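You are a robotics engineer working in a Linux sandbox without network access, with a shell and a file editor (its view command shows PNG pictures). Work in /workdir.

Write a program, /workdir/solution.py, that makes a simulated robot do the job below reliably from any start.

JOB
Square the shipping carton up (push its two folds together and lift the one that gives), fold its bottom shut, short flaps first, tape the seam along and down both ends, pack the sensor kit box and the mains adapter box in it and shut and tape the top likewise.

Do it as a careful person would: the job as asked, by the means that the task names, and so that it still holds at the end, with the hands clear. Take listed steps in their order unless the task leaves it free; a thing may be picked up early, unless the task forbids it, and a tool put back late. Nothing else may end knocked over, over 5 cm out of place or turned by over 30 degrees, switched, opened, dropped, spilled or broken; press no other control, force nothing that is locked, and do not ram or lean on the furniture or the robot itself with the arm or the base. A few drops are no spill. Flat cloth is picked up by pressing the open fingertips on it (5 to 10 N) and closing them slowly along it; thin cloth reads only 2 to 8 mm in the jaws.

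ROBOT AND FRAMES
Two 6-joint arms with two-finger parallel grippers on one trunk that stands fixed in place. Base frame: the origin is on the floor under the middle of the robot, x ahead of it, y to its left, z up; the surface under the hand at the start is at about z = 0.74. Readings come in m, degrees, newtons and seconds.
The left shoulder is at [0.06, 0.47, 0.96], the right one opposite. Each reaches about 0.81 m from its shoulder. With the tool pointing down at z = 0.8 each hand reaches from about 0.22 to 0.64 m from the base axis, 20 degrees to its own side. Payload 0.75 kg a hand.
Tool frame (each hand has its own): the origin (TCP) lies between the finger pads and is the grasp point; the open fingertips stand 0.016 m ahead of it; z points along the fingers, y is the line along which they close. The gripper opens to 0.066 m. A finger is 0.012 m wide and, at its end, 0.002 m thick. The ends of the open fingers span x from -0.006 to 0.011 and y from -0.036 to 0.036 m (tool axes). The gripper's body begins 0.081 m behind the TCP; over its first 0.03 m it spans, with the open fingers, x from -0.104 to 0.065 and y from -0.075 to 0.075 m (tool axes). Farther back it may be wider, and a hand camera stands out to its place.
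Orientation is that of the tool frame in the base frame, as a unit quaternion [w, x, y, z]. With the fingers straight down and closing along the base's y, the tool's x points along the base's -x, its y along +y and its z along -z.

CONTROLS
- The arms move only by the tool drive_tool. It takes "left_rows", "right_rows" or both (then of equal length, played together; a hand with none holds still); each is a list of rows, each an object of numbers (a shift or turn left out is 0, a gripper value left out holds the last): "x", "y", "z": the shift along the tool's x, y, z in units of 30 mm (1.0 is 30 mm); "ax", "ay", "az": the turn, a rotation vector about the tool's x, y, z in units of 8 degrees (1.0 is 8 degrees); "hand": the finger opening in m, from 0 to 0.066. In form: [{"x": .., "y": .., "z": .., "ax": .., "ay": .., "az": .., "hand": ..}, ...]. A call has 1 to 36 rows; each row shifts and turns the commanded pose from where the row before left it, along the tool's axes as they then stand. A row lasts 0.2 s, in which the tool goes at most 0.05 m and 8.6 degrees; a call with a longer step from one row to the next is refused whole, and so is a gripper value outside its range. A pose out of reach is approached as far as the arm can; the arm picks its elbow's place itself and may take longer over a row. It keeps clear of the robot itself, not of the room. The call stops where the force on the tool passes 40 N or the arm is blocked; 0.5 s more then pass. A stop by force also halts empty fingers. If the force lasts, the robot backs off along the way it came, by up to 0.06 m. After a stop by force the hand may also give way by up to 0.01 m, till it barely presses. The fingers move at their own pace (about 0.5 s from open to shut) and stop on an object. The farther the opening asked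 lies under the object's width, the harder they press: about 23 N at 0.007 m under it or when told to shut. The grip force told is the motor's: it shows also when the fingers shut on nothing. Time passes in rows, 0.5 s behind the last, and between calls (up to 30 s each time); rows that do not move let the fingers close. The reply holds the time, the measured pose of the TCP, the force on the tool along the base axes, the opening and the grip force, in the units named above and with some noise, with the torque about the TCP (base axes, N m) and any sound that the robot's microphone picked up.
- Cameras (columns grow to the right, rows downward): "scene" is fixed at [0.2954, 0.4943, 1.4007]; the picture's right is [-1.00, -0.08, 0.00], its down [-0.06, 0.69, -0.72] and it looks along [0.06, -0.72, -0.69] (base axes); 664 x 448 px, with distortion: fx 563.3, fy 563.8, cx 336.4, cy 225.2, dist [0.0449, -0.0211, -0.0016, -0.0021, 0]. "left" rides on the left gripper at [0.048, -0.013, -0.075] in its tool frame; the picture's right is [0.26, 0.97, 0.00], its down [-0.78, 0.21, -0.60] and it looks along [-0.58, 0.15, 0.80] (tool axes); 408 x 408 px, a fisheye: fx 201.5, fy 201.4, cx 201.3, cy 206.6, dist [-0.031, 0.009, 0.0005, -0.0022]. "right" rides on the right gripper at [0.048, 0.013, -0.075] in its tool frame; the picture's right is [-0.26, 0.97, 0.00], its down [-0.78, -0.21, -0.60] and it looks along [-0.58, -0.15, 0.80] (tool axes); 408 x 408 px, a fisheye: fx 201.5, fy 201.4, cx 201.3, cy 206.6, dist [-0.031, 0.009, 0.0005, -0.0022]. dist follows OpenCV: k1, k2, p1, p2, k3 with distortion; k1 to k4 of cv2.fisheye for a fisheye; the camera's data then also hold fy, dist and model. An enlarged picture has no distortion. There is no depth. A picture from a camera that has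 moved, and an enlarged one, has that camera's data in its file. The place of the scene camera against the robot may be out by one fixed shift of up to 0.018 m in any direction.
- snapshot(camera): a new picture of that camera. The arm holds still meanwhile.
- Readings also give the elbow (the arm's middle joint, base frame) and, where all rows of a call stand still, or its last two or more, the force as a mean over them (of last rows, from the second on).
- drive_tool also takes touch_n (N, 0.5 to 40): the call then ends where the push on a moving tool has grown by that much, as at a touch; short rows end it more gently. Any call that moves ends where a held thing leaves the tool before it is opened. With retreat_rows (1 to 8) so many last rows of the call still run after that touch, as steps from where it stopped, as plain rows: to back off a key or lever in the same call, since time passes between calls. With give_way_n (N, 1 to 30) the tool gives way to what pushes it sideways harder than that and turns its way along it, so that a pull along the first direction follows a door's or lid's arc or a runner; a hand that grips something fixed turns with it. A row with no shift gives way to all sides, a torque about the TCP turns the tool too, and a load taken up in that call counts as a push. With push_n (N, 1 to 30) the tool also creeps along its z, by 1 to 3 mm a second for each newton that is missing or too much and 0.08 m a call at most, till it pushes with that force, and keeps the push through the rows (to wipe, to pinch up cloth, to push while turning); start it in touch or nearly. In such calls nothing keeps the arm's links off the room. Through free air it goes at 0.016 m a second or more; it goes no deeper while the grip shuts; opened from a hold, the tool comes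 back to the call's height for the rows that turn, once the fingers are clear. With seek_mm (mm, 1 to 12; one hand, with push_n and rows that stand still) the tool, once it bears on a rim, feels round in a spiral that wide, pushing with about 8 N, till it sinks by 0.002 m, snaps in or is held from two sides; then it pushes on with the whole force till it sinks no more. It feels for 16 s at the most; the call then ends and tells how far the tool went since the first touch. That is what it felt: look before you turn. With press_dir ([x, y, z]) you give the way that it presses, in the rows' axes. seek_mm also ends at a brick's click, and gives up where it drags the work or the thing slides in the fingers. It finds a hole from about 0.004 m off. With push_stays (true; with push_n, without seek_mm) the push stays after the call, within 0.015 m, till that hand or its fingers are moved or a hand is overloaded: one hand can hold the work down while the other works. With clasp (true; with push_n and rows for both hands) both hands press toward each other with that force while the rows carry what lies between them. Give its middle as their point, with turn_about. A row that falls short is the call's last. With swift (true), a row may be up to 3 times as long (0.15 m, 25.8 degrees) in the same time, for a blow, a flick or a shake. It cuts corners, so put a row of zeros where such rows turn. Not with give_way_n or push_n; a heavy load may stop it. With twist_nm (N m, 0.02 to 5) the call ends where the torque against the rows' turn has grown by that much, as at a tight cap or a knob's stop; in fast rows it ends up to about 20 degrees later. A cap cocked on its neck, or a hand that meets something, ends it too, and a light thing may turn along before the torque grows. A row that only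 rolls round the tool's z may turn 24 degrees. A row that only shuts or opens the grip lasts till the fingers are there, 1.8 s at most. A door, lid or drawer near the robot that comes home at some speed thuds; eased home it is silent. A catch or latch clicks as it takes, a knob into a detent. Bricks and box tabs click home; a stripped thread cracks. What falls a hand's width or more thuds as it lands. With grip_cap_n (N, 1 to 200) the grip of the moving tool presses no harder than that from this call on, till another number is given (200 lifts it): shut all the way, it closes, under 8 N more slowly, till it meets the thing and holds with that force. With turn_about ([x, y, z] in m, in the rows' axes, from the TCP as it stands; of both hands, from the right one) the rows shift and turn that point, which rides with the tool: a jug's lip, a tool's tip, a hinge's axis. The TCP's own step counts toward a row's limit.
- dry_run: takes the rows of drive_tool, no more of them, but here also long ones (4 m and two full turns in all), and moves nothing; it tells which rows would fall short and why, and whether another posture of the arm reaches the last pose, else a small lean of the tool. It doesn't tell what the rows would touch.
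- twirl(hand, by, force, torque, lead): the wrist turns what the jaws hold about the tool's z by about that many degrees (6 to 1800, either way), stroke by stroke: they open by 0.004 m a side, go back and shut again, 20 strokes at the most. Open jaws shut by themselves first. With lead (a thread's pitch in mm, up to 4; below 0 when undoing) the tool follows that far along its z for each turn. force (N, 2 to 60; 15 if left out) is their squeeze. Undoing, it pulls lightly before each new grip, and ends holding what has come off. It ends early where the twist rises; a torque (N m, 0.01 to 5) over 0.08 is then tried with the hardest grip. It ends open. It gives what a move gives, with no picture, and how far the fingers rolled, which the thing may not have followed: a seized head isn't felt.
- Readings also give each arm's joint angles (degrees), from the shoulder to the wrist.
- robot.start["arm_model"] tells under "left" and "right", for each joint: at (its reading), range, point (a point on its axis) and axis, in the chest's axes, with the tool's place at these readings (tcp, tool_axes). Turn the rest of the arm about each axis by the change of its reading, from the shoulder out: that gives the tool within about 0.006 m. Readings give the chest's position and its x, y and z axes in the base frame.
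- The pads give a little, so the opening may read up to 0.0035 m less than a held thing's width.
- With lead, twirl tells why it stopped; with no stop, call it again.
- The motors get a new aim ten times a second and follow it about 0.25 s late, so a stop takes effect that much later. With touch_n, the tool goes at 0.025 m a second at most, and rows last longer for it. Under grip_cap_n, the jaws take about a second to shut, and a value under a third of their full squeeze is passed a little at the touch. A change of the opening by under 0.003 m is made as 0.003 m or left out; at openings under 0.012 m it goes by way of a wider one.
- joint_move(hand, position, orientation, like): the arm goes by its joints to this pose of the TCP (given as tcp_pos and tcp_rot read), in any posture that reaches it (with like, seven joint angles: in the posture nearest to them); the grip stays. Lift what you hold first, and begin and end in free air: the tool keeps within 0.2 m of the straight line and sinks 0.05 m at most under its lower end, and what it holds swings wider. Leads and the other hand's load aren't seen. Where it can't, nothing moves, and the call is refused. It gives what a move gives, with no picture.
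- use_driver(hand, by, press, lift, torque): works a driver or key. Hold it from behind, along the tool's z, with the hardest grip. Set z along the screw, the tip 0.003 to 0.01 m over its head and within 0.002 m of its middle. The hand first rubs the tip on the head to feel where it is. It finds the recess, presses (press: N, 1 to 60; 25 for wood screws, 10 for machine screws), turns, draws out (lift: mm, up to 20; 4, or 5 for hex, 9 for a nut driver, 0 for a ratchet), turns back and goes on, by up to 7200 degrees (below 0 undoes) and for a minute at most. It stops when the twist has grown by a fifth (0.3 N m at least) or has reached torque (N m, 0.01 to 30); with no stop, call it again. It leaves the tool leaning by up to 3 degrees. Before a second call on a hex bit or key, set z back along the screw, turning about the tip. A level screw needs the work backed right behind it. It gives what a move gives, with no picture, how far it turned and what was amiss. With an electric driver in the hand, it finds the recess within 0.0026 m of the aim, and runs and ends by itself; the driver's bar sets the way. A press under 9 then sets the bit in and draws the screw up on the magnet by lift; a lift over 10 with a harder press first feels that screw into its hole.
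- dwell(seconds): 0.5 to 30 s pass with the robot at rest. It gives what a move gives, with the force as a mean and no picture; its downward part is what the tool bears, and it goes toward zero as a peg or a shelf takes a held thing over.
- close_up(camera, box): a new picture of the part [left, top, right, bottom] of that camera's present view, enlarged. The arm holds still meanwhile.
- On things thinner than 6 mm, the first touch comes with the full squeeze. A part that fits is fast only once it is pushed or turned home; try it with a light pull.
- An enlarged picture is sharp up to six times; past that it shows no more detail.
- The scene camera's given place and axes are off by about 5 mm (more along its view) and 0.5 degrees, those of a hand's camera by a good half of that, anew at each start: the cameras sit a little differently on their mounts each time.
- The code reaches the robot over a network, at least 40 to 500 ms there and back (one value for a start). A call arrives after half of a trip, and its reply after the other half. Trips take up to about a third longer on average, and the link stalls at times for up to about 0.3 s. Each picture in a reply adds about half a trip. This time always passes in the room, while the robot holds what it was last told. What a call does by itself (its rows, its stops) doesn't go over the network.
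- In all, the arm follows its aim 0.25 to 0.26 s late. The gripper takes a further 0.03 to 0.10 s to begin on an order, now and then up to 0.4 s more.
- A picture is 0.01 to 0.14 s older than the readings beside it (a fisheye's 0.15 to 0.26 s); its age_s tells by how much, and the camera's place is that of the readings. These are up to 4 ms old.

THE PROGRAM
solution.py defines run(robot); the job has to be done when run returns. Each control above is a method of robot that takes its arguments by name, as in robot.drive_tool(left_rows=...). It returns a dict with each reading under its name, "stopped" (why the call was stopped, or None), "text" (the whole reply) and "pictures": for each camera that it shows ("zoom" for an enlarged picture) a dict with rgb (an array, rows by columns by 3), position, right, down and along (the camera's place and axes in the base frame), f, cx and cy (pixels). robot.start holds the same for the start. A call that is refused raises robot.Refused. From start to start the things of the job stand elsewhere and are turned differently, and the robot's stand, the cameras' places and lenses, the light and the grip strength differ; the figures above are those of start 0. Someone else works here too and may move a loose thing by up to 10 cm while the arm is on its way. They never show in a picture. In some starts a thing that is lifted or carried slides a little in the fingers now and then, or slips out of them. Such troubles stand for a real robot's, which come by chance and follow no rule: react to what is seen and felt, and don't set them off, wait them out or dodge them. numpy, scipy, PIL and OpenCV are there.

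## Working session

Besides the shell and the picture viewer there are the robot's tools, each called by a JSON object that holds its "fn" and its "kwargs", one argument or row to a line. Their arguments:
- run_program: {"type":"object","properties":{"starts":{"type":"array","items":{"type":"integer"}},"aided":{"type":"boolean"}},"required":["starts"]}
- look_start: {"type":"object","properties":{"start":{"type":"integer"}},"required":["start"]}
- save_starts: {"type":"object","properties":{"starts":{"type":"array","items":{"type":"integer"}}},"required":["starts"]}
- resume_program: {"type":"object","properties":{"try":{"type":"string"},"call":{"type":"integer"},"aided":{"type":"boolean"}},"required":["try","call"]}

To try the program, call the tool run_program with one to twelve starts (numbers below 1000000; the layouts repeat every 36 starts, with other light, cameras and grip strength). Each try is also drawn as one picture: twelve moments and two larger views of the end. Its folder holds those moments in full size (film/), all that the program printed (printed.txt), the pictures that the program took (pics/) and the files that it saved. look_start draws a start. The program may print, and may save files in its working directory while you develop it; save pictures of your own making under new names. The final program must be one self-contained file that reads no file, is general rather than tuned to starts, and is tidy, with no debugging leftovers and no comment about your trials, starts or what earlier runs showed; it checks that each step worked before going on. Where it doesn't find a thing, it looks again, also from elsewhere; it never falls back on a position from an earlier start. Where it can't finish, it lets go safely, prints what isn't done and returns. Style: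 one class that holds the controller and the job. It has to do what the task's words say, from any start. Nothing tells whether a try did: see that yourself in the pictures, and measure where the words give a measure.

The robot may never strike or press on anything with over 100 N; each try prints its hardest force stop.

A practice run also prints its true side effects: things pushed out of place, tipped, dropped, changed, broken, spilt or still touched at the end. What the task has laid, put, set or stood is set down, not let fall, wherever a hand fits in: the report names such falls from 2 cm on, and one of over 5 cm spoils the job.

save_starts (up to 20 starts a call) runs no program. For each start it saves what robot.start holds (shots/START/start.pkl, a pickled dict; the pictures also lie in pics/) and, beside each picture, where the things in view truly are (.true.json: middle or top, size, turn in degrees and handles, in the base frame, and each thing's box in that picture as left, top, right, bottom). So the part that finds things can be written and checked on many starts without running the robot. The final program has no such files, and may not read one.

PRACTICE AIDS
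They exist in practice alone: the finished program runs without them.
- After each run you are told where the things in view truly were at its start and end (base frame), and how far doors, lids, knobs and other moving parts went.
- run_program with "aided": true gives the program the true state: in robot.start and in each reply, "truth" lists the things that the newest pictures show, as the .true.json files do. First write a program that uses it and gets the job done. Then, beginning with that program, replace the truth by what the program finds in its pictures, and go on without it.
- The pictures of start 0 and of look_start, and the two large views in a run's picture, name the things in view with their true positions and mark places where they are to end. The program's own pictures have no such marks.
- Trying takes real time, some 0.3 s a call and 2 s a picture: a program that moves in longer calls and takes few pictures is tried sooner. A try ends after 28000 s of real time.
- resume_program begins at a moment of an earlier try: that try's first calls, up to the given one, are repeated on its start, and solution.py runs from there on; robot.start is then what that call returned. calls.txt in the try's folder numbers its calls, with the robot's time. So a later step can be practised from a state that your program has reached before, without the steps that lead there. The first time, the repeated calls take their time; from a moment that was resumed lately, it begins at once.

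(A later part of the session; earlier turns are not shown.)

View /workdir/tmp/m.png

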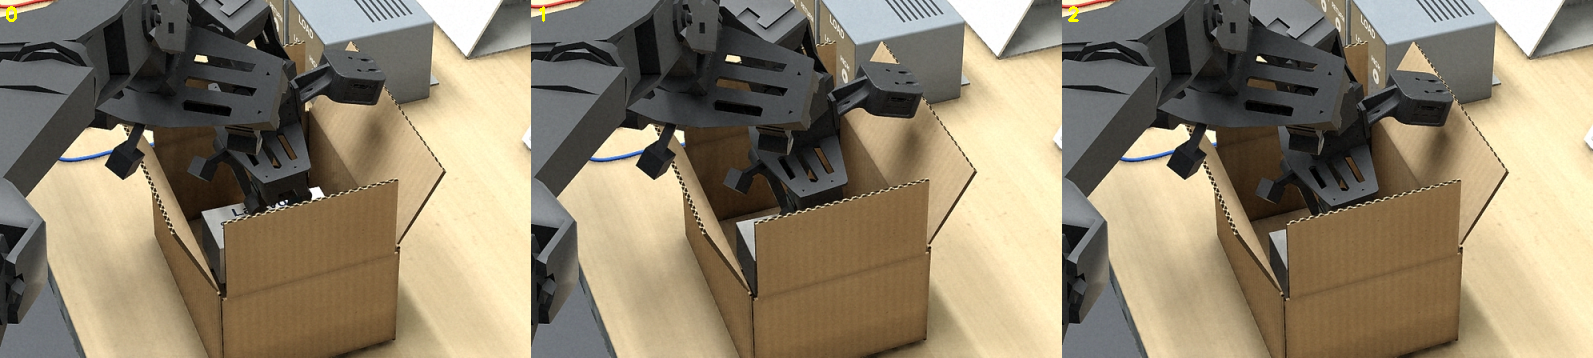

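```bash
cd /workdir && wc -l src/*.py dev/*.py && cat src/a_geom.py src/b_see.py
```

```text
   154 src/a_geom.py
   249 src/b_see.py
   327 src/c_arm.py
   185 src/d_sight.py
   498 src/e_job.py
   223 src/f_tape.py
    41 dev/aid.py
    18 dev/all.py
     2 dev/fake.py
    76 dev/harness.py
    16 dev/layouts.py
   236 dev/lib.py
    47 dev/offline.py
    26 dev/vis.py
  2098 total
from contextlib import suppress
from functools import partial
from itertools import cycle, product

import numpy as np
import cv2
from scipy.linalg import block_diag
from scipy.spatial.transform import Rotation

X, Y, Z = np.eye(3)
HANDS = ("left", "right")
SIDE = {"left": 1, "right": -1}

# The arm: link lengths (m), joint ranges (degrees) and the fingertips' lead over the TCP.
ELBOW = np.array([0.0596, 0.0, 0.3])
FOREARM, HAND, TIP = 0.3, 0.1998, 0.016
JOINTS = [0, 1, 3, 4, 5, 6]
LOW = np.array([-175.0, -104, 2, -175, -105, -175]) + 2
HIGH = np.array([175.0, 70, 178, 175, 126, 175]) - 2
STIFFNESS = np.array([45.0, 230, 200, 60, 45, 10.5])
LAG = np.array([0.2, 0.55, 0.42, 0.1, 0.2, 0.3])
SAG = np.array([0.0, 0.35, 0.3, 0.3, 0.0, -0.3])
TABLE, DECK = 0.74, 0.833

# The carton's frame: x along the seam to the robot's left, y across it to the near side, origin amid the walls.
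LONG, WIDE, LOW_HINGE, HIGH_HINGE, FLAP, SKIN = 0.107, 0.0765, 0.0465, 0.0505, 0.075, 0.002
FLAPS = {"left": X, "right": -X, "near": Y, "far": -Y}
MIDDLE_HEIGHT = {"lying": TABLE + WIDE + SKIN, "inverted": TABLE + HIGH_HINGE + FLAP, "upright": TABLE + HIGH_HINGE + SKIN}
KIT, ADAPTER, GUN, PACK = "sensor kit box", "mains adapter box", "tape gun", "flat carton"
BOXES = {ADAPTER: np.array([0.082, 0.05, 0.04]), KIT: np.array([0.11, 0.054, 0.04])}
BOX_BALLS = np.array([(along, 0, 0, 0.032) for along in (-0.03, 0, 0.03)])

# The tape gun's frame: origin amid its handle, x towards the roller, z along the roller's axle.
GUN_HEIGHT = TABLE + 0.029
GRASP, ROLL, ROLLER = np.array([(0.038, 0, -0.003), (0.1255, 0.027, 0), (0.23, -0.033, 0)])
GUN_BALLS = np.array([(-0.045, 0, 0, 0.022), (-0.005, 0, 0, 0.022), (*ROLL, 0.062),
                      (0.19, -0.02, 0, 0.033), (0.226, -0.028, 0, 0.028)])


class Trouble(Exception):
    """A step that could not be done."""


def require(condition, trouble):
    if not condition:
        raise Trouble(trouble)


def vec(*values):
    return np.array(values, float)


def unit(v):
    return np.asarray(v, float) / np.linalg.norm(v)


def wrap(degrees, period=360):
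    return (degrees + period / 2) % period - period / 2


def turn(axis, degrees):
    """Rotation matrices about base axis 0, 1 or 2, for one angle or an array of them."""
    a = np.radians(degrees)
    R = np.zeros(np.shape(a) + (3, 3))
    i, j = (axis + 1) % 3, (axis + 2) % 3
    R[..., axis, axis] = 1
    R[..., i, i] = R[..., j, j] = np.cos(a)
    R[..., j, i] = np.sin(a)
    R[..., i, j] = -np.sin(a)
    return R


def rotvec(R):
    return Rotation.from_matrix(R).as_rotvec()


def rotation(v):
    return Rotation.from_rotvec(v).as_matrix()


def heading(degrees):
    return turn(2, degrees)[:, 0]


def bearing(v):
    return float(np.degrees(np.arctan2(v[1], v[0])))


def aim(yaw, pitch, roll=0):
    """Tool axes: pointing along `yaw`, `pitch` below the level; at roll 0 the camera bracket is on top."""
    return turn(2, yaw) @ turn(1, 90 + pitch) @ turn(2, roll)


def tips_at(point, R):
    """The tool pose that puts the fingertips at a point."""
    return np.asarray(point, float) - TIP * R[:, 2], R


def blend(a, b, t):
    return a[0] + (b[0] - a[0]) * t, rotation(rotvec(b[1] @ a[1].T) * t) @ a[1]


def block(centre, size, R=np.eye(3)):
    """A cuboid to keep clear of."""
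    return np.asarray(centre, float), np.asarray(size, float) / 2, R


def gap_to(solid, points):
    centre, half, R = solid
    d = np.abs((points - centre) @ R) - half
    return np.linalg.norm(np.maximum(d, 0), axis=-1) + np.minimum(d.max(axis=-1), 0)


def steps(a, b, shift, degrees, whole=True):
    """How many steps of at most this shift and turn lead from one pose to another."""
    angle = np.degrees(np.arccos(np.clip((np.sum(a[1] * b[1]) - 1) / 2, -1, 1)))
    count = max(np.linalg.norm(b[0] - a[0]) / shift, angle / degrees)
    return max(1, int(np.ceil(count))) if whole else count


def between(poses):
    """The poses with others filled in between them."""
    filled = [poses[0]]
    for a, b in zip(poses, poses[1:]):
        parts = steps(a, b, 0.04, 12)
        filled += [blend(a, b, (k + 1) / parts) for k in range(parts)]
    return filled


def flap_frame(name, angle):
    """In the carton's frame: the middle of an upper flap's hinge, and its axes along, away from and off the hinge."""
    out, a = FLAPS[name], np.radians(angle)
    hinge = out * (LONG, WIDE, 0) + Z * (LOW_HINGE if out[0] else HIGH_HINGE)
    return hinge, np.column_stack([np.cross(Z, out), Z * np.cos(a) - out * np.sin(a), out * np.cos(a) + Z * np.sin(a)])


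GUN_TOOL = aim(0, 51, 180)
# Opening the flat carton: the angle of its short walls, and the push along them (N).
OPENING = [(11, 6), (11, 9), (11, 12), (25, 11), (40, 9), (55, 7), (72, 6), (92, 6), (108, 6), (124, 5), (108, 5), (92, 4)]
SHORT_FOLD = (0, 25, 50, 75, 100, 122)
# How a box goes in: its middle along the seam and over the table, and how far the hand leans to the left.
SET_DOWN = {ADAPTER: [(-0.03, 0.22, 18), (-0.035, 0.08, 18), (-0.052, 0.045, 18)],
            KIT: [(-0.015, 0.22, 14), (0, 0.13, 5), (0.015, 0.08, 0), (0.015, 0.047, 0), (0, 0.044, 0), (0, 0.028, 0)]}
# The roller's way: its axle along the seam and up, the gun's lean ahead, and the push along the seam and up (N).
TAPE_ON = [(-0.16, -0.012, -20, 0, 0), (-0.135, -0.012, -20, 0, 0), (-0.1213, -0.012, -20, 2.5, 0), (-0.1213, 0.05, -20, 2.5, 1.5),
           (-0.1213, 0.069, -20, 0.5, 1.5), (-0.105, 0.07, -15, 1, 0), (-0.095, 0.0648, -10, 1, -5), (-0.06, 0.0648, 0, 1, -6),
           (-0.02, 0.0648, 15, 1, -6)]
TAPE_OFF = [(0.07, 0.0648, 28, 0.5, -5), (0.097, 0.0648, 38, 0, -4), (0.111, 0.065, 46, 0, -2), (0.1218, 0.054, 53, -1, -1),
            (0.1213, 0.047, 58, -4.5, 0), (0.1213, 0.035, 62, -4.5, 0), (0.1213, 0.016, 62, -4.5, 0)]
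TAPE_CUT = [(0.1213, 0.007, 62, -4.5, 0), (0.1213, 0.008, 52, -4, 0), (0.1213, 0.009, 44, -4, 0), (0.1213, 0.009, 37, -3, 0)]
TAPE_CLEAR = [(0.155, 0.014, 38, 0, 0), (0.15, 0.09, 25, 0, 0), (-0.08, 0.11, 0, 0, 0)]
# Where else to look for the carton: changes of its x, y and yaw, the least first.
NEARBY = sorted(product((0, 0.045, -0.045, 0.09, -0.09), (0, 0.045, -0.045, 0.09, -0.09), (0, 22, -22)),
                key=lambda move: np.hypot(*move[:2]) + 0.002 * abs(move[2]))
# ---- seeing: a view is a hand camera's picture; a shape is a thing's faces and the dark lines on it

def pixels(view, points):
    """Where points show in a fisheye view."""
    c = (points - view["position"]) @ view["axes"].T
    r = np.hypot(c[..., 0], c[..., 1]) + 1e-9
    a = np.arctan2(r, c[..., 2])
    scale = a * np.polyval([*view["dist"][::-1], 1], a * a) / r
    return np.stack([view["cx"] + view["f"] * c[..., 0] * scale, view["cy"] + view["fy"] * c[..., 1] * scale], -1)


def sample(view, uv):
    """The colours at an array of picture places."""
    flat = uv.reshape(-1, uv.shape[-2], 2).astype(np.float32)
    colours = cv2.remap(view["colour"], flat, None, cv2.INTER_LINEAR, borderMode=cv2.BORDER_REPLICATE)
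    return colours.reshape(*uv.shape[:-1], 3)


def in_sight(view, points):
    """Which points lie within the view and behind no part of the robot."""
    ray = points - view["position"]
    far = np.linalg.norm(ray, axis=-1, keepdims=True)
    ray = ray / far
    seen = ray @ view["axes"][2] > np.cos(np.radians(55))
    centres, radii = view["robot"]
    offsets = centres - view["position"]
    along = ray @ offsets.T
    hidden = (np.sum(offsets ** 2, 1) - along ** 2 < radii ** 2) & (along > 0) & (along < far)
    return seen & ~hidden.any(-1)


def behind(faces, eye, points):
    """Which points a face hides; a face is a parallelogram, given by its corners."""
    corner, a, b = faces[:, 0], faces[:, 1] - faces[:, 0], faces[:, 3] - faces[:, 0]
    ray = points - eye
    matrix = np.stack(np.broadcast_arrays(a, b, -ray[:, None]), -1) + 1e-9 * np.eye(3)
    u, v, t = np.moveaxis(np.linalg.solve(matrix, np.broadcast_to(eye - corner, matrix.shape[:-1])[..., None])[..., 0], -1, 0)
    ahead = (1 - t) * np.linalg.norm(ray, axis=1)[:, None]
    return ((abs(u - 0.5) < 0.51) & (abs(v - 0.5) < 0.51) & (t > 0) & (ahead > 0.004)).any(1)


def plate(corner, a, b):
    return [corner, corner + a, corner + a + b, corner + b]


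def sides(outline):
    return [(outline[i - 1], outline[i]) for i in range(len(outline))]


def cuboid(centre, size, R):
    """A cuboid's top and side faces, and its edges."""
    low = plate(centre - R @ size / 2, R[:, 0] * size[0], R[:, 1] * size[1])
    up = R[:, 2] * size[2]
    top = [p + up for p in low]
    return [top] + [plate(p, q - p, up) for p, q in sides(low)], sides(top) + sides(low) + list(zip(low, top))


def edge_marks(view, ends, dark, reach):
    """For short stretches of outline: their normals, and the offsets and strengths of the best edges beside them."""
    tangent = ends[:, 1] - ends[:, 0]
    normal = tangent[:, ::-1] * (-1, 1) / np.linalg.norm(tangent, axis=1)[:, None]
    line = ends[:, None, 0] + tangent[:, None] * np.linspace(0.05, 0.95, 9)[:, None]
    offsets = np.arange(-reach - 3, reach + 3.1, 0.5)
    profile = sample(view, line[:, :, None] + normal[:, None, None] * offsets[:, None]).mean(1)
    profile /= profile.mean(1, keepdims=True)
    step = profile[:, 8:-4] - profile[:, 4:-8]
    light = profile.mean(-1)
    ridge = np.maximum(np.minimum(light[:, 12:], light[:, :-12]) - light[:, 6:-6], 0)
    strength = np.where(dark[:, None], ridge, np.sqrt(step.mean(-1) ** 2 + 4 * step.var(-1)))
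    before, middle, after = strength[:, :-2], strength[:, 1:-1], strength[:, 2:]
    peaks = np.where((middle > before) & (middle >= after), middle, 0)
    place = offsets[7:-7] + 0.25 * np.clip((after - before) / (2 * middle - before - after + 1e-9), -1, 1)
    best = np.argsort(-peaks, axis=1)[:, :6]
    height = np.take_along_axis(peaks, best, 1) ** 2
    return normal, np.take_along_axis(place, best, 1), height / (height + 0.04 ** 2)


def outline(views, shape, values):
    """A shape's faces, edges and which of those are dark lines, for each view.

    The last values are six for each view: by how much its hand is turned about the tips (degrees) and shifted."""
    faces, edges, lines = shape(values[:-6 * len(views)])
    dark = np.arange(len(edges) + len(lines)) >= len(edges)
    return [[view["tips"] + (np.array(part) - view["tips"] - error[3:]) @ rotation(np.radians(error[:3]))
             for part in (faces, edges + lines)] + [dark]
            for view, error in zip(views, values[-6 * len(views):].reshape(-1, 6))]


def edge_terms(view, faces, edges, dark, nudged, reach):
    """The edges found beside the visible outline, and how far each of the nudged outlines moves towards them."""
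    parts = np.clip(np.linalg.norm(np.diff(pixels(view, edges), axis=1), axis=-1)[:, 0] / 12, 1, 25).astype(int)
    which = np.repeat(np.arange(len(edges)), parts)
    shares = np.concatenate([(np.arange(n)[:, None] + (0, 1, 0.5)) / n for n in parts])[..., None]
    spots = edges[which, :1] * (1 - shares) + edges[which, 1:] * shares
    uv = pixels(view, spots)
    keep = in_sight(view, spots).all(1) & ~behind(faces, view["position"], spots[:, 2])
    keep &= np.linalg.norm(uv[:, 1] - uv[:, 0], axis=1) > 3
    if not keep.any():
        return np.zeros((0, len(nudged))), np.zeros((0, 6)), np.zeros((0, 6))
    which, shares, uv = which[keep], shares[keep, 2], uv[keep]
    normal, place, weight = edge_marks(view, uv, dark[which], reach)
    moved = pixels(view, nudged[:, which, 0] * (1 - shares) + nudged[:, which, 1] * shares) - uv[:, 2]
    if 'DRAW' in globals(): view['drawn'] = uv, normal
    return np.sum(moved * normal, -1).T, place, weight


def align(views, shape, prior, scatter, reaches=(20, 8, 4)):
    """Fit a shape to the edges in some views, from prior values and their covariance.

    Gives the fitted values, their covariance and the share of the outline that was found."""
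    count = len(prior)
    root = np.linalg.cholesky(scatter + 1e-14 * np.eye(count))
    x, random = np.zeros(count), np.random.default_rng(0)
    for reach in reaches:
        nudged = [outline(views, shape, prior + root @ (x + nudge)) for nudge in 0.01 * np.eye(count)]
        terms = [edge_terms(view, *lines, np.array([other[i][1] for other in nudged]), reach)
                 for i, (view, lines) in enumerate(zip(views, outline(views, shape, prior + root @ x)))]
        J, place, weight = map(np.concatenate, zip(*terms))
        if len(J) < 8:
            return prior, scatter, 0.0
        J = J / 0.01
        tries = random.normal(size=(60, count))
        tries *= (np.linspace(0, 1, 60) * np.minimum(1.5, reach / np.abs(tries @ J.T).max(1)))[:, None]
        for blur in np.geomspace(reach / 5, 0.9, 10):
            match = weight * np.exp(-0.5 * ((place - (tries @ J.T)[..., None]) / blur) ** 2)
            trust = match / (match.sum(-1, keepdims=True) + 0.15) / (3 * blur ** 2)
            firmness = (J.T * trust.sum(-1)[:, None]) @ J + np.eye(count)
            tries = np.linalg.solve(firmness, ((trust * place).sum(-1) @ J - x)[..., None])[..., 0]
        found = match.max(-1)
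        best = np.argmax(np.log(found + 0.15).sum(1) / 3 - 0.5 * np.sum((x + tries) ** 2, 1))
        x = x + tries[best]
    if 'DRAW' in globals(): DRAW(views, [len(t[0]) for t in terms], J @ tries[best], found[best])
    return prior + root @ x, root @ np.linalg.inv(firmness[best]) @ root.T, found[best].mean()


def finger_shape(p, R):
    corners = np.array([(0.0137, 0.0443, -0.008), (0.0091, 0.0331, 0.016), (-0.0002, 0.0323, 0.016),
                        (-0.0129, 0.0357, -0.02)])
    edges = [edge for s in (-1, 1) for edge in sides(p + (corners * (1, s, 1)) @ R.T)[1:]]
    return lambda v: ([plate(p + R[:, 2], X, Y)], edges, [])


def box_shape(name, floor, screens):
    def shape(v):
        faces, edges = cuboid(vec(v[0], v[1], floor + BOXES[name][2] / 2), BOXES[name], turn(2, v[2]))
        return [*faces, *screens], edges, []
    return shape


def gun_shape(p, G):
    def ring(centre, radius, count):
        return sides(p + (centre + radius * turn(2, np.linspace(0, 360, count, endpoint=False))[:, :, 0]) @ G.T)
    faces, edges = cuboid(p, vec(0.129, 0.0212, 0.028), G)
    edges += ring(ROLL + 0.026 * Z, 0.054, 30) + ring(ROLLER + 0.027 * Z, 0.0125, 8)
    return faces, edges, ring(ROLL + 0.026 * Z, 0.0368, 24)


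def pack_shape(v):
    """The flat carton: its outline, the slots between the upper layer's flaps, and their creases."""
    def at(along, across):
        height = TABLE + np.interp(along, (-0.18, -0.03), (0.007, 0.0135))
        return vec(v[0], v[1], height) + turn(2, v[2]) @ vec(along, across, 0)
    edges = [(at(-0.1808, -0.1237), at(-0.1808, 0.1237)), (at(0.1804, -0.127), at(0.1804, 0.127))]
    lines = []
    for s in (-1, 1):
        edges += [(at(-0.1808, s * 0.1237), at(-0.0295, s * 0.1237)), (at(-0.0295, s * 0.127), at(0.1804, s * 0.127))]
        lines += [(at(-0.0295, s * 0.053), at(-0.0295, s * 0.12)), (at(-0.0295, s * 0.0513), at(0.1804, s * 0.0513)),
                  (at(-0.0295, s * 0.047), at(-0.1808, s * 0.047))]
    return [plate(vec(0, 0, TABLE), X, Y)], edges, lines


def carton_frame(stance, x, y, yaw, shear=0.0):
    """The carton's middle and its axes, which are skew by `shear` degrees while it is not square."""
    skew = np.column_stack([X, heading(90 - shear), Z])
    if stance == "lying":
        return vec(x, y, TABLE + SKIN + WIDE * skew[1, 1]), turn(2, yaw) @ turn(0, -90) @ skew
    return vec(x, y, MIDDLE_HEIGHT[stance]), turn(2, yaw) @ skew


def carton_shape(stance):
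    """The opened carton, from its x, y, yaw and shear and the angles of its upper flaps."""
    def shape(v):
        centre, C = carton_frame(stance, *v[:4])
        faces, edges = [], []
        for (name, out), angle in zip(FLAPS.items(), v[4:]):
            hinge, (along, away, off) = flap_frame(name, angle)[0], flap_frame(name, angle)[1].T
            half = abs(along @ (LONG, WIDE, 0))
            depth = 2 * hinge[2] + (SKIN if stance == "upright" else FLAP)
            wall = plate(hinge + out * SKIN - along * (half + SKIN), 2 * along * (half + SKIN), -Z * depth)
            flap = plate(hinge + off * SKIN / 2 - along * (half - 0.003), 2 * along * (half - 0.003), away * FLAP)
            faces += [wall, flap]
            edges += sides(wall)[2:] + sides(flap)
        return centre + np.array(faces) @ C.T, list(centre + np.array(edges) @ C.T), []
    return shape


# Colours as log brightness, log red/green and log green/blue against the table's wood: their middle and their spread.
COLOURS = {PACK: ((-0.05, 0.06, 0.08), (0.25, 0.05, 0.06)), KIT: ((0.22, -0.11, -0.23), (0.2, 0.08, 0.08)),
           ADAPTER: ((-0.13, -0.65, -0.26), (0.3, 0.25, 0.12)), GUN: ((-0.45, 0.82, -0.14), (0.35, 0.25, 0.15)),
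           "table": ((-0.2, 0.02, 0.03), (0.5, 0.09, 0.11))}
CELL = 0.005
GRID = np.stack(np.meshgrid(np.arange(0.05, 0.9, CELL), np.arange(-0.8, 0.65, CELL), [0.0], indexing="ij"), -1)[:, :, 0]


def tints(view, points):
    return np.log(sample(view, pixels(view, points))) @ np.array([[1 / 3, 1, 0], [1 / 3, -1, 1], [1 / 3, 0, -1]])


def chart(view, name, height):
    """A view laid onto a level plane: how much each cell has a thing's colour, and which cells show."""
    points = GRID + Z * height
    tint, seen = tints(view, points), in_sight(view, points)
    wood = tint[seen & (abs(tint[..., 1] - 0.15) < 0.15) & (abs(tint[..., 2] - 0.28) < 0.2)]
    if len(wood) < 200:
        return np.zeros(seen.shape), np.zeros_like(seen)
    wood = wood[wood[:, 0] > np.percentile(wood[:, 0], 40)]
    middle, spread = COLOURS[name]
    return np.exp(-0.5 * np.sum(((tint - np.median(wood, 0) - middle) / spread) ** 2, -1)) * seen, seen


def footprint(name, points, margin=0.0):
    """Which points, in a thing's own frame, lie on its coloured top or within a margin of it."""
    def within(half):
        return np.all(abs(points[..., :2]) < np.add(half, margin), -1)
    if name == GUN:
        return within((0.065, 0.011)) | (np.linalg.norm(points - ROLL, axis=-1) < 0.036 + margin)
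    return within((0.18, 0.125) if name == PACK else BOXES[name][:2] / 2)


def candidates(views, name, height, count=3):
    """The places (x, y, yaw) where a thing's colour and outline stand out most, and by how much."""
    match, seen = np.sum([chart(view, name, height) for view in views], 0)
    layers = np.dstack([match / np.maximum(seen, 1), seen > 0]).astype(np.float32)
    span = np.arange(-50, 51) * CELL
    patch = np.stack(np.meshgrid(span, span, [0.0], indexing="ij"), -1)[:, :, 0]
    yaws, scores = np.arange(0, 360 if name == GUN else 180, 6), []
    for yaw in yaws:
        core, inside, around = (footprint(name, patch @ turn(2, yaw), margin) for margin in (-0.03, 0, 0.025))
        means = []
        for mask in (inside & ~core, around & ~inside):
            sums = cv2.filter2D(layers, -1, (mask / mask.sum()).astype(np.float32), borderType=cv2.BORDER_CONSTANT)
            means.append((sums[..., 0] / np.maximum(sums[..., 1], 0.05), sums[..., 1]))
        scores.append((means[0][0] - means[1][0]) * np.sqrt(np.clip(np.minimum(means[0][1], means[1][1]), 0, 1)))
    scores, found = np.array(scores), []
    for _ in range(count):
        k, i, j = np.unravel_index(scores.argmax(), scores.shape)
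        found.append((vec(*GRID[i, j, :2], yaws[k]), scores[k, i, j]))
        scores[:, np.linalg.norm(GRID - GRID[i, j], axis=-1) < 0.04] = -1
    return found
```

```bash
cd /workdir && cat src/c_arm.py
```

```text
class Arms:
    def __init__(self, robot):
        self.robot = robot
        self.state = robot.start
        self.shoulder = {h: vec(0.06, 0.47 * SIDE[h], 0.96) for h in HANDS}
        self.offset = {h: np.zeros(6) for h in HANDS}
        self.command = {h: self.reading(h)[1] for h in HANDS}
        self.in_step = {h: False for h in HANDS}
        self.target = {h: self.joints(h) for h in HANDS}
        self.bias = {h: np.zeros(6) for h in HANDS}
        self.trend = {h: np.zeros(6) for h in HANDS}
        self.push = {h: np.zeros(3) for h in HANDS}
        self.working_point = {h: TIP * Z for h in HANDS}
        self.solids = {"deck": block((-0.13, 0, DECK - 0.2), (0.6, 1.6, 0.4))}
        self.held = {}
        self.bumps = {h: [] for h in HANDS}
        self.heard = ""
        self.random = np.random.default_rng(0)

    # ---- readings

    def call(self, name, **arguments):
        reply = getattr(self.robot, name)(**arguments)
        if "left_tcp_pos" in reply:
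            self.state = reply
        self.heard += reply["text"].partition("heard:")[2].partition("\n")[0]
        return reply

    def reading(self, hand):
        """The joint angles and the tool's pose as the motors tell them."""
        w, x, y, z = self.state[hand + "_tcp_rot"]
        pose = vec(*self.state[hand + "_tcp_pos"]), Rotation.from_quat([x, y, z, w]).as_matrix()
        return vec(*self.state[hand + "_joint angles"])[JOINTS], pose

    def corrected(self, hand, q, pose):
        """The tool's true pose at a reading, by the joint offsets that the calibration has found."""
        (p0, R0), (p1, R1) = self.forward(hand, q), self.forward(hand, q + self.offset[hand])
        return pose[0] + p1 - p0, R1 @ R0.T @ pose[1]

    def pose(self, hand):
        return self.corrected(hand, *self.reading(hand))

    def tips(self, hand):
        p, R = self.pose(hand)
        return p + TIP * R[:, 2]

    def joints(self, hand):
        return self.reading(hand)[0] + self.offset[hand]

    def opening(self, hand):
        return self.state[hand + "_grip_width"]

    def has_lost(self, hand):
        return hand in self.held and self.opening(hand) < self.held[hand]["width"] - 0.006

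    def goal(self, hand):
        return self.forward(hand, self.target[hand])

    # ---- kinematics

    def links(self, hand, q):
        """Elbow, wrist, TCP, tool axes and joint axes for one set of joint angles or an array of them."""
        q = np.asarray(q, float)
        s = -SIDE[hand]
        R1 = turn(2, s * q[..., 0])
        R2 = R1 @ turn(1, q[..., 1])
        R3 = R2 @ turn(1, q[..., 2])
        R4 = R3 @ turn(2, s * q[..., 3])
        R = R4 @ turn(1, q[..., 4]) @ turn(2, s * q[..., 5])
        elbow = self.shoulder[hand] + R2 @ ELBOW
        wrist = elbow + FOREARM * R3[..., 2]
        axes = [s * R1[..., 2], R1[..., 1], R1[..., 1], s * R3[..., 2], R4[..., 1], s * R[..., 2]]
        return elbow, wrist, wrist + HAND * R[..., 2], R, axes

    def forward(self, hand, q):
        return self.links(hand, q)[2:4]

    def levers(self, hand, q, point):
        """For each joint, its axis and how far it shifts a point of the tool per radian."""
        elbow, wrist, tcp, R, axes = self.links(hand, q)
        pivots = np.array([self.shoulder[hand]] * 2 + [elbow] + [wrist] * 3)
        return np.array(axes), np.cross(axes, tcp + R @ point - pivots)

    def yielding(self, hand, q, force):
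        """How far the soft joints give (degrees) when the hand's working point presses with a force."""
        return np.degrees(self.levers(hand, q, self.working_point[hand])[1] @ force / STIFFNESS)

    def spare(self, hand, q):
        """How many degrees joint angles keep from the joints' limits and from a straight wrist or elbow."""
        q = q - self.offset[hand]
        return min((q - LOW).min(), (HIGH - q).min(), np.abs(q[..., 4]).min() - 8, (q[..., 2].min() - 21) / 2.5)

    def inverse(self, hand, pose, bend):
        """Joint angles for a pose with the wrist bent to the side `bend` (+1 or -1); None if out of reach."""
        p, R = pose
        s = -SIDE[hand]
        w = p - HAND * R[:, 2] - self.shoulder[hand]
        upper, lean = np.linalg.norm(ELBOW), np.arctan2(ELBOW[0], ELBOW[2])
        c = (w @ w - upper ** 2 - FOREARM ** 2) / (2 * upper * FOREARM)
        if abs(c) > 0.99:
            return None
        e = np.arccos(c)
        q2 = np.arctan2(np.hypot(w[0], w[1]), w[2]) - np.arctan2(FOREARM * np.sin(e), upper + FOREARM * c) - lean
        M = (turn(2, bearing(w)) @ turn(1, np.degrees(q2 + e + lean))).T @ R
        q = np.degrees([s * np.arctan2(w[1], w[0]), q2, e + lean,
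                        s * np.arctan2(bend * M[1, 2], bend * M[0, 2]),
                        bend * np.arccos(np.clip(M[2, 2], -1, 1)),
                        s * np.arctan2(bend * M[2, 1], -bend * M[2, 0])])
        return q if self.spare(hand, q) >= 0 else None

    def follow(self, hand, poses, bend):
        """Joint angles along a row of close poses; None if the wrist would jump or a pose is out of reach."""
        path = []
        for pose in poses:
            q = self.inverse(hand, pose, bend)
            if q is None or (path and np.abs(q - path[-1]).max() > 60):
                return None
            path.append(q)

    # ---- keeping clear

    def spheres(self, hand, q, width=None, loaded=True):
        """Balls that cover the hand, its load and the arm: centres (..., n, 3) and radii."""
        y = (self.opening(hand) if width is None else width) / 2
        fingers = [(0, s * (y + out), z, r) for s in (-1, 1)
                   for out, z, r in ((0.001, 0.009, 0.007), (0.004, -0.008, 0.011), (0.008, -0.03, 0.017),
                                     (0.012, -0.058, 0.024))]
        body = [(0, -0.056, -0.092, 0.021), (0, 0.056, -0.092, 0.021), (0, 0, -0.1, 0.035),
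                (0.047, -0.013 * SIDE[hand], -0.088, 0.02), (-0.08, 0, -0.1, 0.028), (-0.05, 0, -0.125, 0.028),
                (0, 0, -0.15, 0.035)]
        local = np.vstack([fingers, body, *([self.held[hand]["balls"]] if loaded and hand in self.held else [])])
        elbow, wrist, tcp, R, _ = self.links(hand, q)
        tool = tcp[..., None, :] + np.einsum("...ij,nj->...ni", R, local[:, :3])
        arm = [wrist + (elbow - wrist) * t for t in np.linspace(0, 1, 6)]
        arm += [elbow + (self.shoulder[hand] - elbow) * t for t in (0.25, 0.5, 0.75, 1)]
        return np.concatenate([tool, np.stack(arm, -2)], -2), np.r_[local[:, 3], [0.038] * 6, [0.05] * 4]

    def clearance(self, hand, q, ignore=(), width=None):
        """The least distance of the arm at each set of joint angles from the known things and from the robot."""
        points, radii = self.spheres(hand, q, width, "load" not in ignore)
        low = slice(8 * ("table" in ignore), -2)
        gaps = [(points[..., low, 2] - TABLE - radii[low]).min(-1)]
        gaps += [(gap_to(solid, points) - radii).min(-1) for name, solid in self.solids.items() if name not in ignore]
        pairs = [(points[..., 8:-10, :], radii[8:-10], points[..., -8:, :], radii[-8:] - 0.02)]
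        if "mate" not in ignore:
            mate = HANDS[hand == "left"]
            pairs.append((points, radii, *self.spheres(mate, self.target[mate])))
        for a, ra, b, rb in pairs:
            apart = np.linalg.norm(a[..., :, None, :] - b[..., None, :, :], axis=-1) - ra[:, None] - rb
            gaps.append(apart.min((-1, -2)))
        return np.min(gaps, axis=0)

    def choose(self, options, ignore=(), width=None):
        """Of (hand, poses, merit) options, the one that its arm goes through most freely: hand, poses, bend, score."""
        best = None, None, None, 0
        for hand, way, merit in sorted(options, key=lambda option: -option[2]):
            for bend in (1, -1) if 12 * merit > best[3] else ():
                path = self.follow(hand, between(way), bend)
                if path is not None:
                    gap = self.clearance(hand, path, ["mate", *ignore], width).min()
                    detour = np.abs(path[0] - self.target[hand]).max() / 4000
                    bumps = sum(np.abs(path - q).max(1).min() < 12 for q in self.bumps[hand])
                    score = min(self.spare(hand, path) + 2, 1000 * gap, 12) * merit * (1 - detour) * 0.3 ** bumps
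                    if score > best[3]:
                        best = hand, way, bend, score
        return best

    def route(self, hand, end):
        """Corners in joint space from where the arm is to `end`, clear of everything known."""
        start = self.target[hand]
        weight = vec(1.0, 1.0, 0.8, 0.4, 0.5, 0.25)
        ends = self.clearance(hand, np.array([start, end]))

        def free(a, b):
            q = np.linspace(a, b, int(np.abs((b - a) * weight).max() / 1.5) + 2)
            need = 0.04
            for at, gap in zip((start, end), ends):
                need = np.minimum(need, gap - 0.002 + 0.001 * np.linalg.norm((q - at) * weight, axis=1))
            return np.all(self.clearance(hand, q) >= need)

        if free(start, end):
            return [start, end]
        trees = [[(start, None)], [(end, None)]]
        for attempt in range(1500):
            mine, theirs = trees[attempt % 2], trees[1 - attempt % 2]
            base = mine[self.random.integers(len(mine))][0]
            q = base + self.random.normal(0, 12, 6) / weight + vec(0, -6, -3, 0, 0, 0)
            q = np.clip(q, np.maximum(LOW, vec(-40, -70, 20, -175, -105, -175)), HIGH)
            near = min(mine, key=lambda node: np.linalg.norm((node[0] - q) * weight))
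            if not free(near[0], q):
                continue
            mine.append((q, near))
            near = min(theirs, key=lambda node: np.linalg.norm((node[0] - q) * weight))
            if free(q, near[0]):
                halves = []
                for node in (mine[-1], near)[::1 - 2 * (attempt % 2)]:
                    halves.append([])
                    while node:
                        halves[-1].append(node[0])
                        node = node[1]
                corners = halves[0][::-1] + halves[1]
                for _ in range(40):
                    i = self.random.integers(1, len(corners) - 1) if len(corners) > 2 else 0
                    for share in (1, 0.5, 0.2) if i else ():
                        q = corners[i] + share * ((corners[i - 1] + corners[i + 1]) / 2 - corners[i])
                        if free(corners[i - 1], q) and free(q, corners[i + 1]):
                            corners[i:i + 1] = [] if share == 1 else [q]
                            break
                return corners
        raise Trouble(f"no clear way for the {hand} arm")

    # ---- moving

    def play(self, paths, grip=None, push=None, **options):
        """Run joint paths of equal length. `push` gives the force that a hand is to press with at each point."""
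        count = len(next(iter(paths.values())))
        poses = {}
        for h, path in paths.items():
            aims = []
            for q, force in zip(path, np.broadcast_to((push or {}).get(h, self.push[h]), (count, 3))):
                self.trend[h] = np.clip(self.trend[h] + (q - self.target[h]) / 0.15, -1, 1)
                self.target[h], self.push[h] = q, force
                aims.append(q - self.offset[h] + self.bias[h] + LAG * self.trend[h] - SAG + self.yielding(h, q, force))
            poses[h] = [self.command[h]] + list(zip(*self.forward(h, np.clip(aims, LOW - 1.5, HIGH + 1.5))))
        rows = {h: [] for h in paths}
        for i in range(count):
            parts = max(steps(poses[h][i], poses[h][i + 1], 0.048, 8.4) for h in paths)
            for h in paths:
                for k in range(parts):
                    (p0, R0), (p, R) = (blend(poses[h][i], poses[h][i + 1], t / parts) for t in (k, k + 1))
                    step = np.r_[R0.T @ (p - p0) / 0.03, np.degrees(rotvec(R0.T @ R)) / 8]
                    rows[h].append(dict(zip(("x", "y", "z", "ax", "ay", "az"), step.tolist())))
        for h in paths:
            self.command[h] = poses[h][-1]
            if grip and h in grip:
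                rows[h][0]["hand"] = float(grip[h])
        for first in range(0, len(rows[h]), 36):
            reply = self.call("drive_tool", **{h + "_rows": rows[h][first:first + 36] for h in rows}, **options)
            if reply["stopped"]:
                for h in paths:
                    self.command[h], self.target[h] = self.reading(h)[1], self.joints(h)
                    self.bias[h], self.push[h], self.in_step[h] = np.zeros(6), np.zeros(3), False
                    self.bumps[h].append(self.target[h])
                raise Trouble(reply["stopped"].partition(" (the")[0])
            for h in paths:
                self.in_step[h] &= "out of reach" not in reply["text"]
                if self.has_lost(h):
                    raise Trouble(f"the {self.held[h]['name']} has slipped out")

    def go(self, pace=0.025, grip=None, push=None, **ways):
        """Move each named hand in straight lines through a pose or a list of poses, `pace` m a row.

        `push` gives the force that a hand is to press with at its pose, or one for each of its poses."""
        ways = {h: [self.goal(h)] + ([way] if isinstance(way, tuple) else list(way)) for h, way in ways.items()}
        pushes = {h: [self.push[h], *np.broadcast_to((push or {}).get(h, self.push[h]), (len(way) - 1, 3))]
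                  for h, way in ways.items()}
        poses, forces = {h: [] for h in ways}, {h: [] for h in ways}
        for i in range(max(map(len, ways.values())) - 1):
            legs = {h: np.minimum((i, i + 1), len(way) - 1) for h, way in ways.items()}
            parts = max(steps(ways[h][a], ways[h][b], pace, min(7, 400 * pace)) for h, (a, b) in legs.items())
            for h, (a, b) in legs.items():
                poses[h] += [blend(ways[h][a], ways[h][b], (k + 1) / parts) for k in range(parts)]
                forces[h] += list(np.linspace(pushes[h][a], pushes[h][b], parts + 1)[1:])
        paths = {h: self.follow(h, poses[h], np.sign(self.target[h][4])) for h in ways}
        require(all(path is not None for path in paths.values()), "a move lies out of reach")
        self.play(paths, grip, forces)

    def shift(self, pace=0.025, grip=None, **moves):
        """Move hands by vectors, ending any push."""
        self.go(pace, grip, {h: np.zeros(3) for h in moves},
                **{h: (self.goal(h)[0] + move, self.goal(h)[1]) for h, move in moves.items()})

    def approach(self, *choices, grip=None, exactly=True):
        """Take hands through free air to the first poses of their chosen ways, and give the ways by hand."""
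        for hand, way, bend, _ in choices:
            if hand is None:
                raise Trouble("no hand can reach")
            self.swing(hand, self.inverse(hand, way[0], bend), grip)
        if exactly:
            self.settle(*(choice[0] for choice in choices))
        return {choice[0]: choice[1] for choice in choices}

    def swing(self, hand, end, grip=None):
        corners, path = self.route(hand, end), []
        for a, b in zip(corners, corners[1:]):
            fine = list(zip(*self.forward(hand, np.linspace(a, b, 21))))
            parts = max(20 * max(steps(p, q, 0.04, 7.5, whole=False) for p, q in zip(fine, fine[1:])),
                        np.abs(b - a).max() / 8)
            path += list(np.linspace(a, b, int(parts * (1.5 if hand in self.held else 1)) + 2)[1:])
        self.bias[hand] = np.zeros(6)
        self.play({hand: path}, None if grip is None else {hand: grip}, {hand: np.zeros(3)})
        if not self.in_step[hand]:
            p, R = self.command[hand]
            x, y, z, w = Rotation.from_matrix(R).as_quat().tolist()
            with suppress(self.robot.Refused):
                self.call("joint_move", hand=hand, position=p.tolist(), orientation=[w, x, y, z],
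                          like=list(self.state[hand + "_joint angles"]))
                self.in_step[hand] = True

    def settle(self, *hands, within=0.002):
        """Take out what the soft joints lag behind their aim, in free air."""
        for _ in range(4):
            off = [h for h in hands if np.linalg.norm(self.pose(h)[0] - self.goal(h)[0]) > within]
            if not off:
                break
            for h in off:
                short = self.target[h] - self.joints(h)
                self.bias[h] = np.clip(self.bias[h] + 0.7 * short, -2, 2)
                self.trend[h] = np.clip(self.trend[h] + short / 0.2, -1, 1)
            self.play({h: [self.target[h]] * 2 for h in off})

    def grip(self, **widths):
        self.call("drive_tool", **{h + "_rows": [{"hand": float(w)}] for h, w in widths.items()})

    def release(self, hand, width=0.066):
        self.grip(**{hand: width})
        self.held.pop(hand, None)
        self.working_point[hand] = TIP * Z

    def back_off(self):
        """Draw both hands back and up from whatever they touch, as far as they can go."""
        for h in HANDS:
            if self.tips(h)[2] < TABLE + 0.22:
                for move in (-0.03 * self.goal(h)[1][:, 2], 0.03 * Z, 0.03 * Z):
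                    with suppress(Trouble):
                        self.shift(0.012, **{h: move})
```

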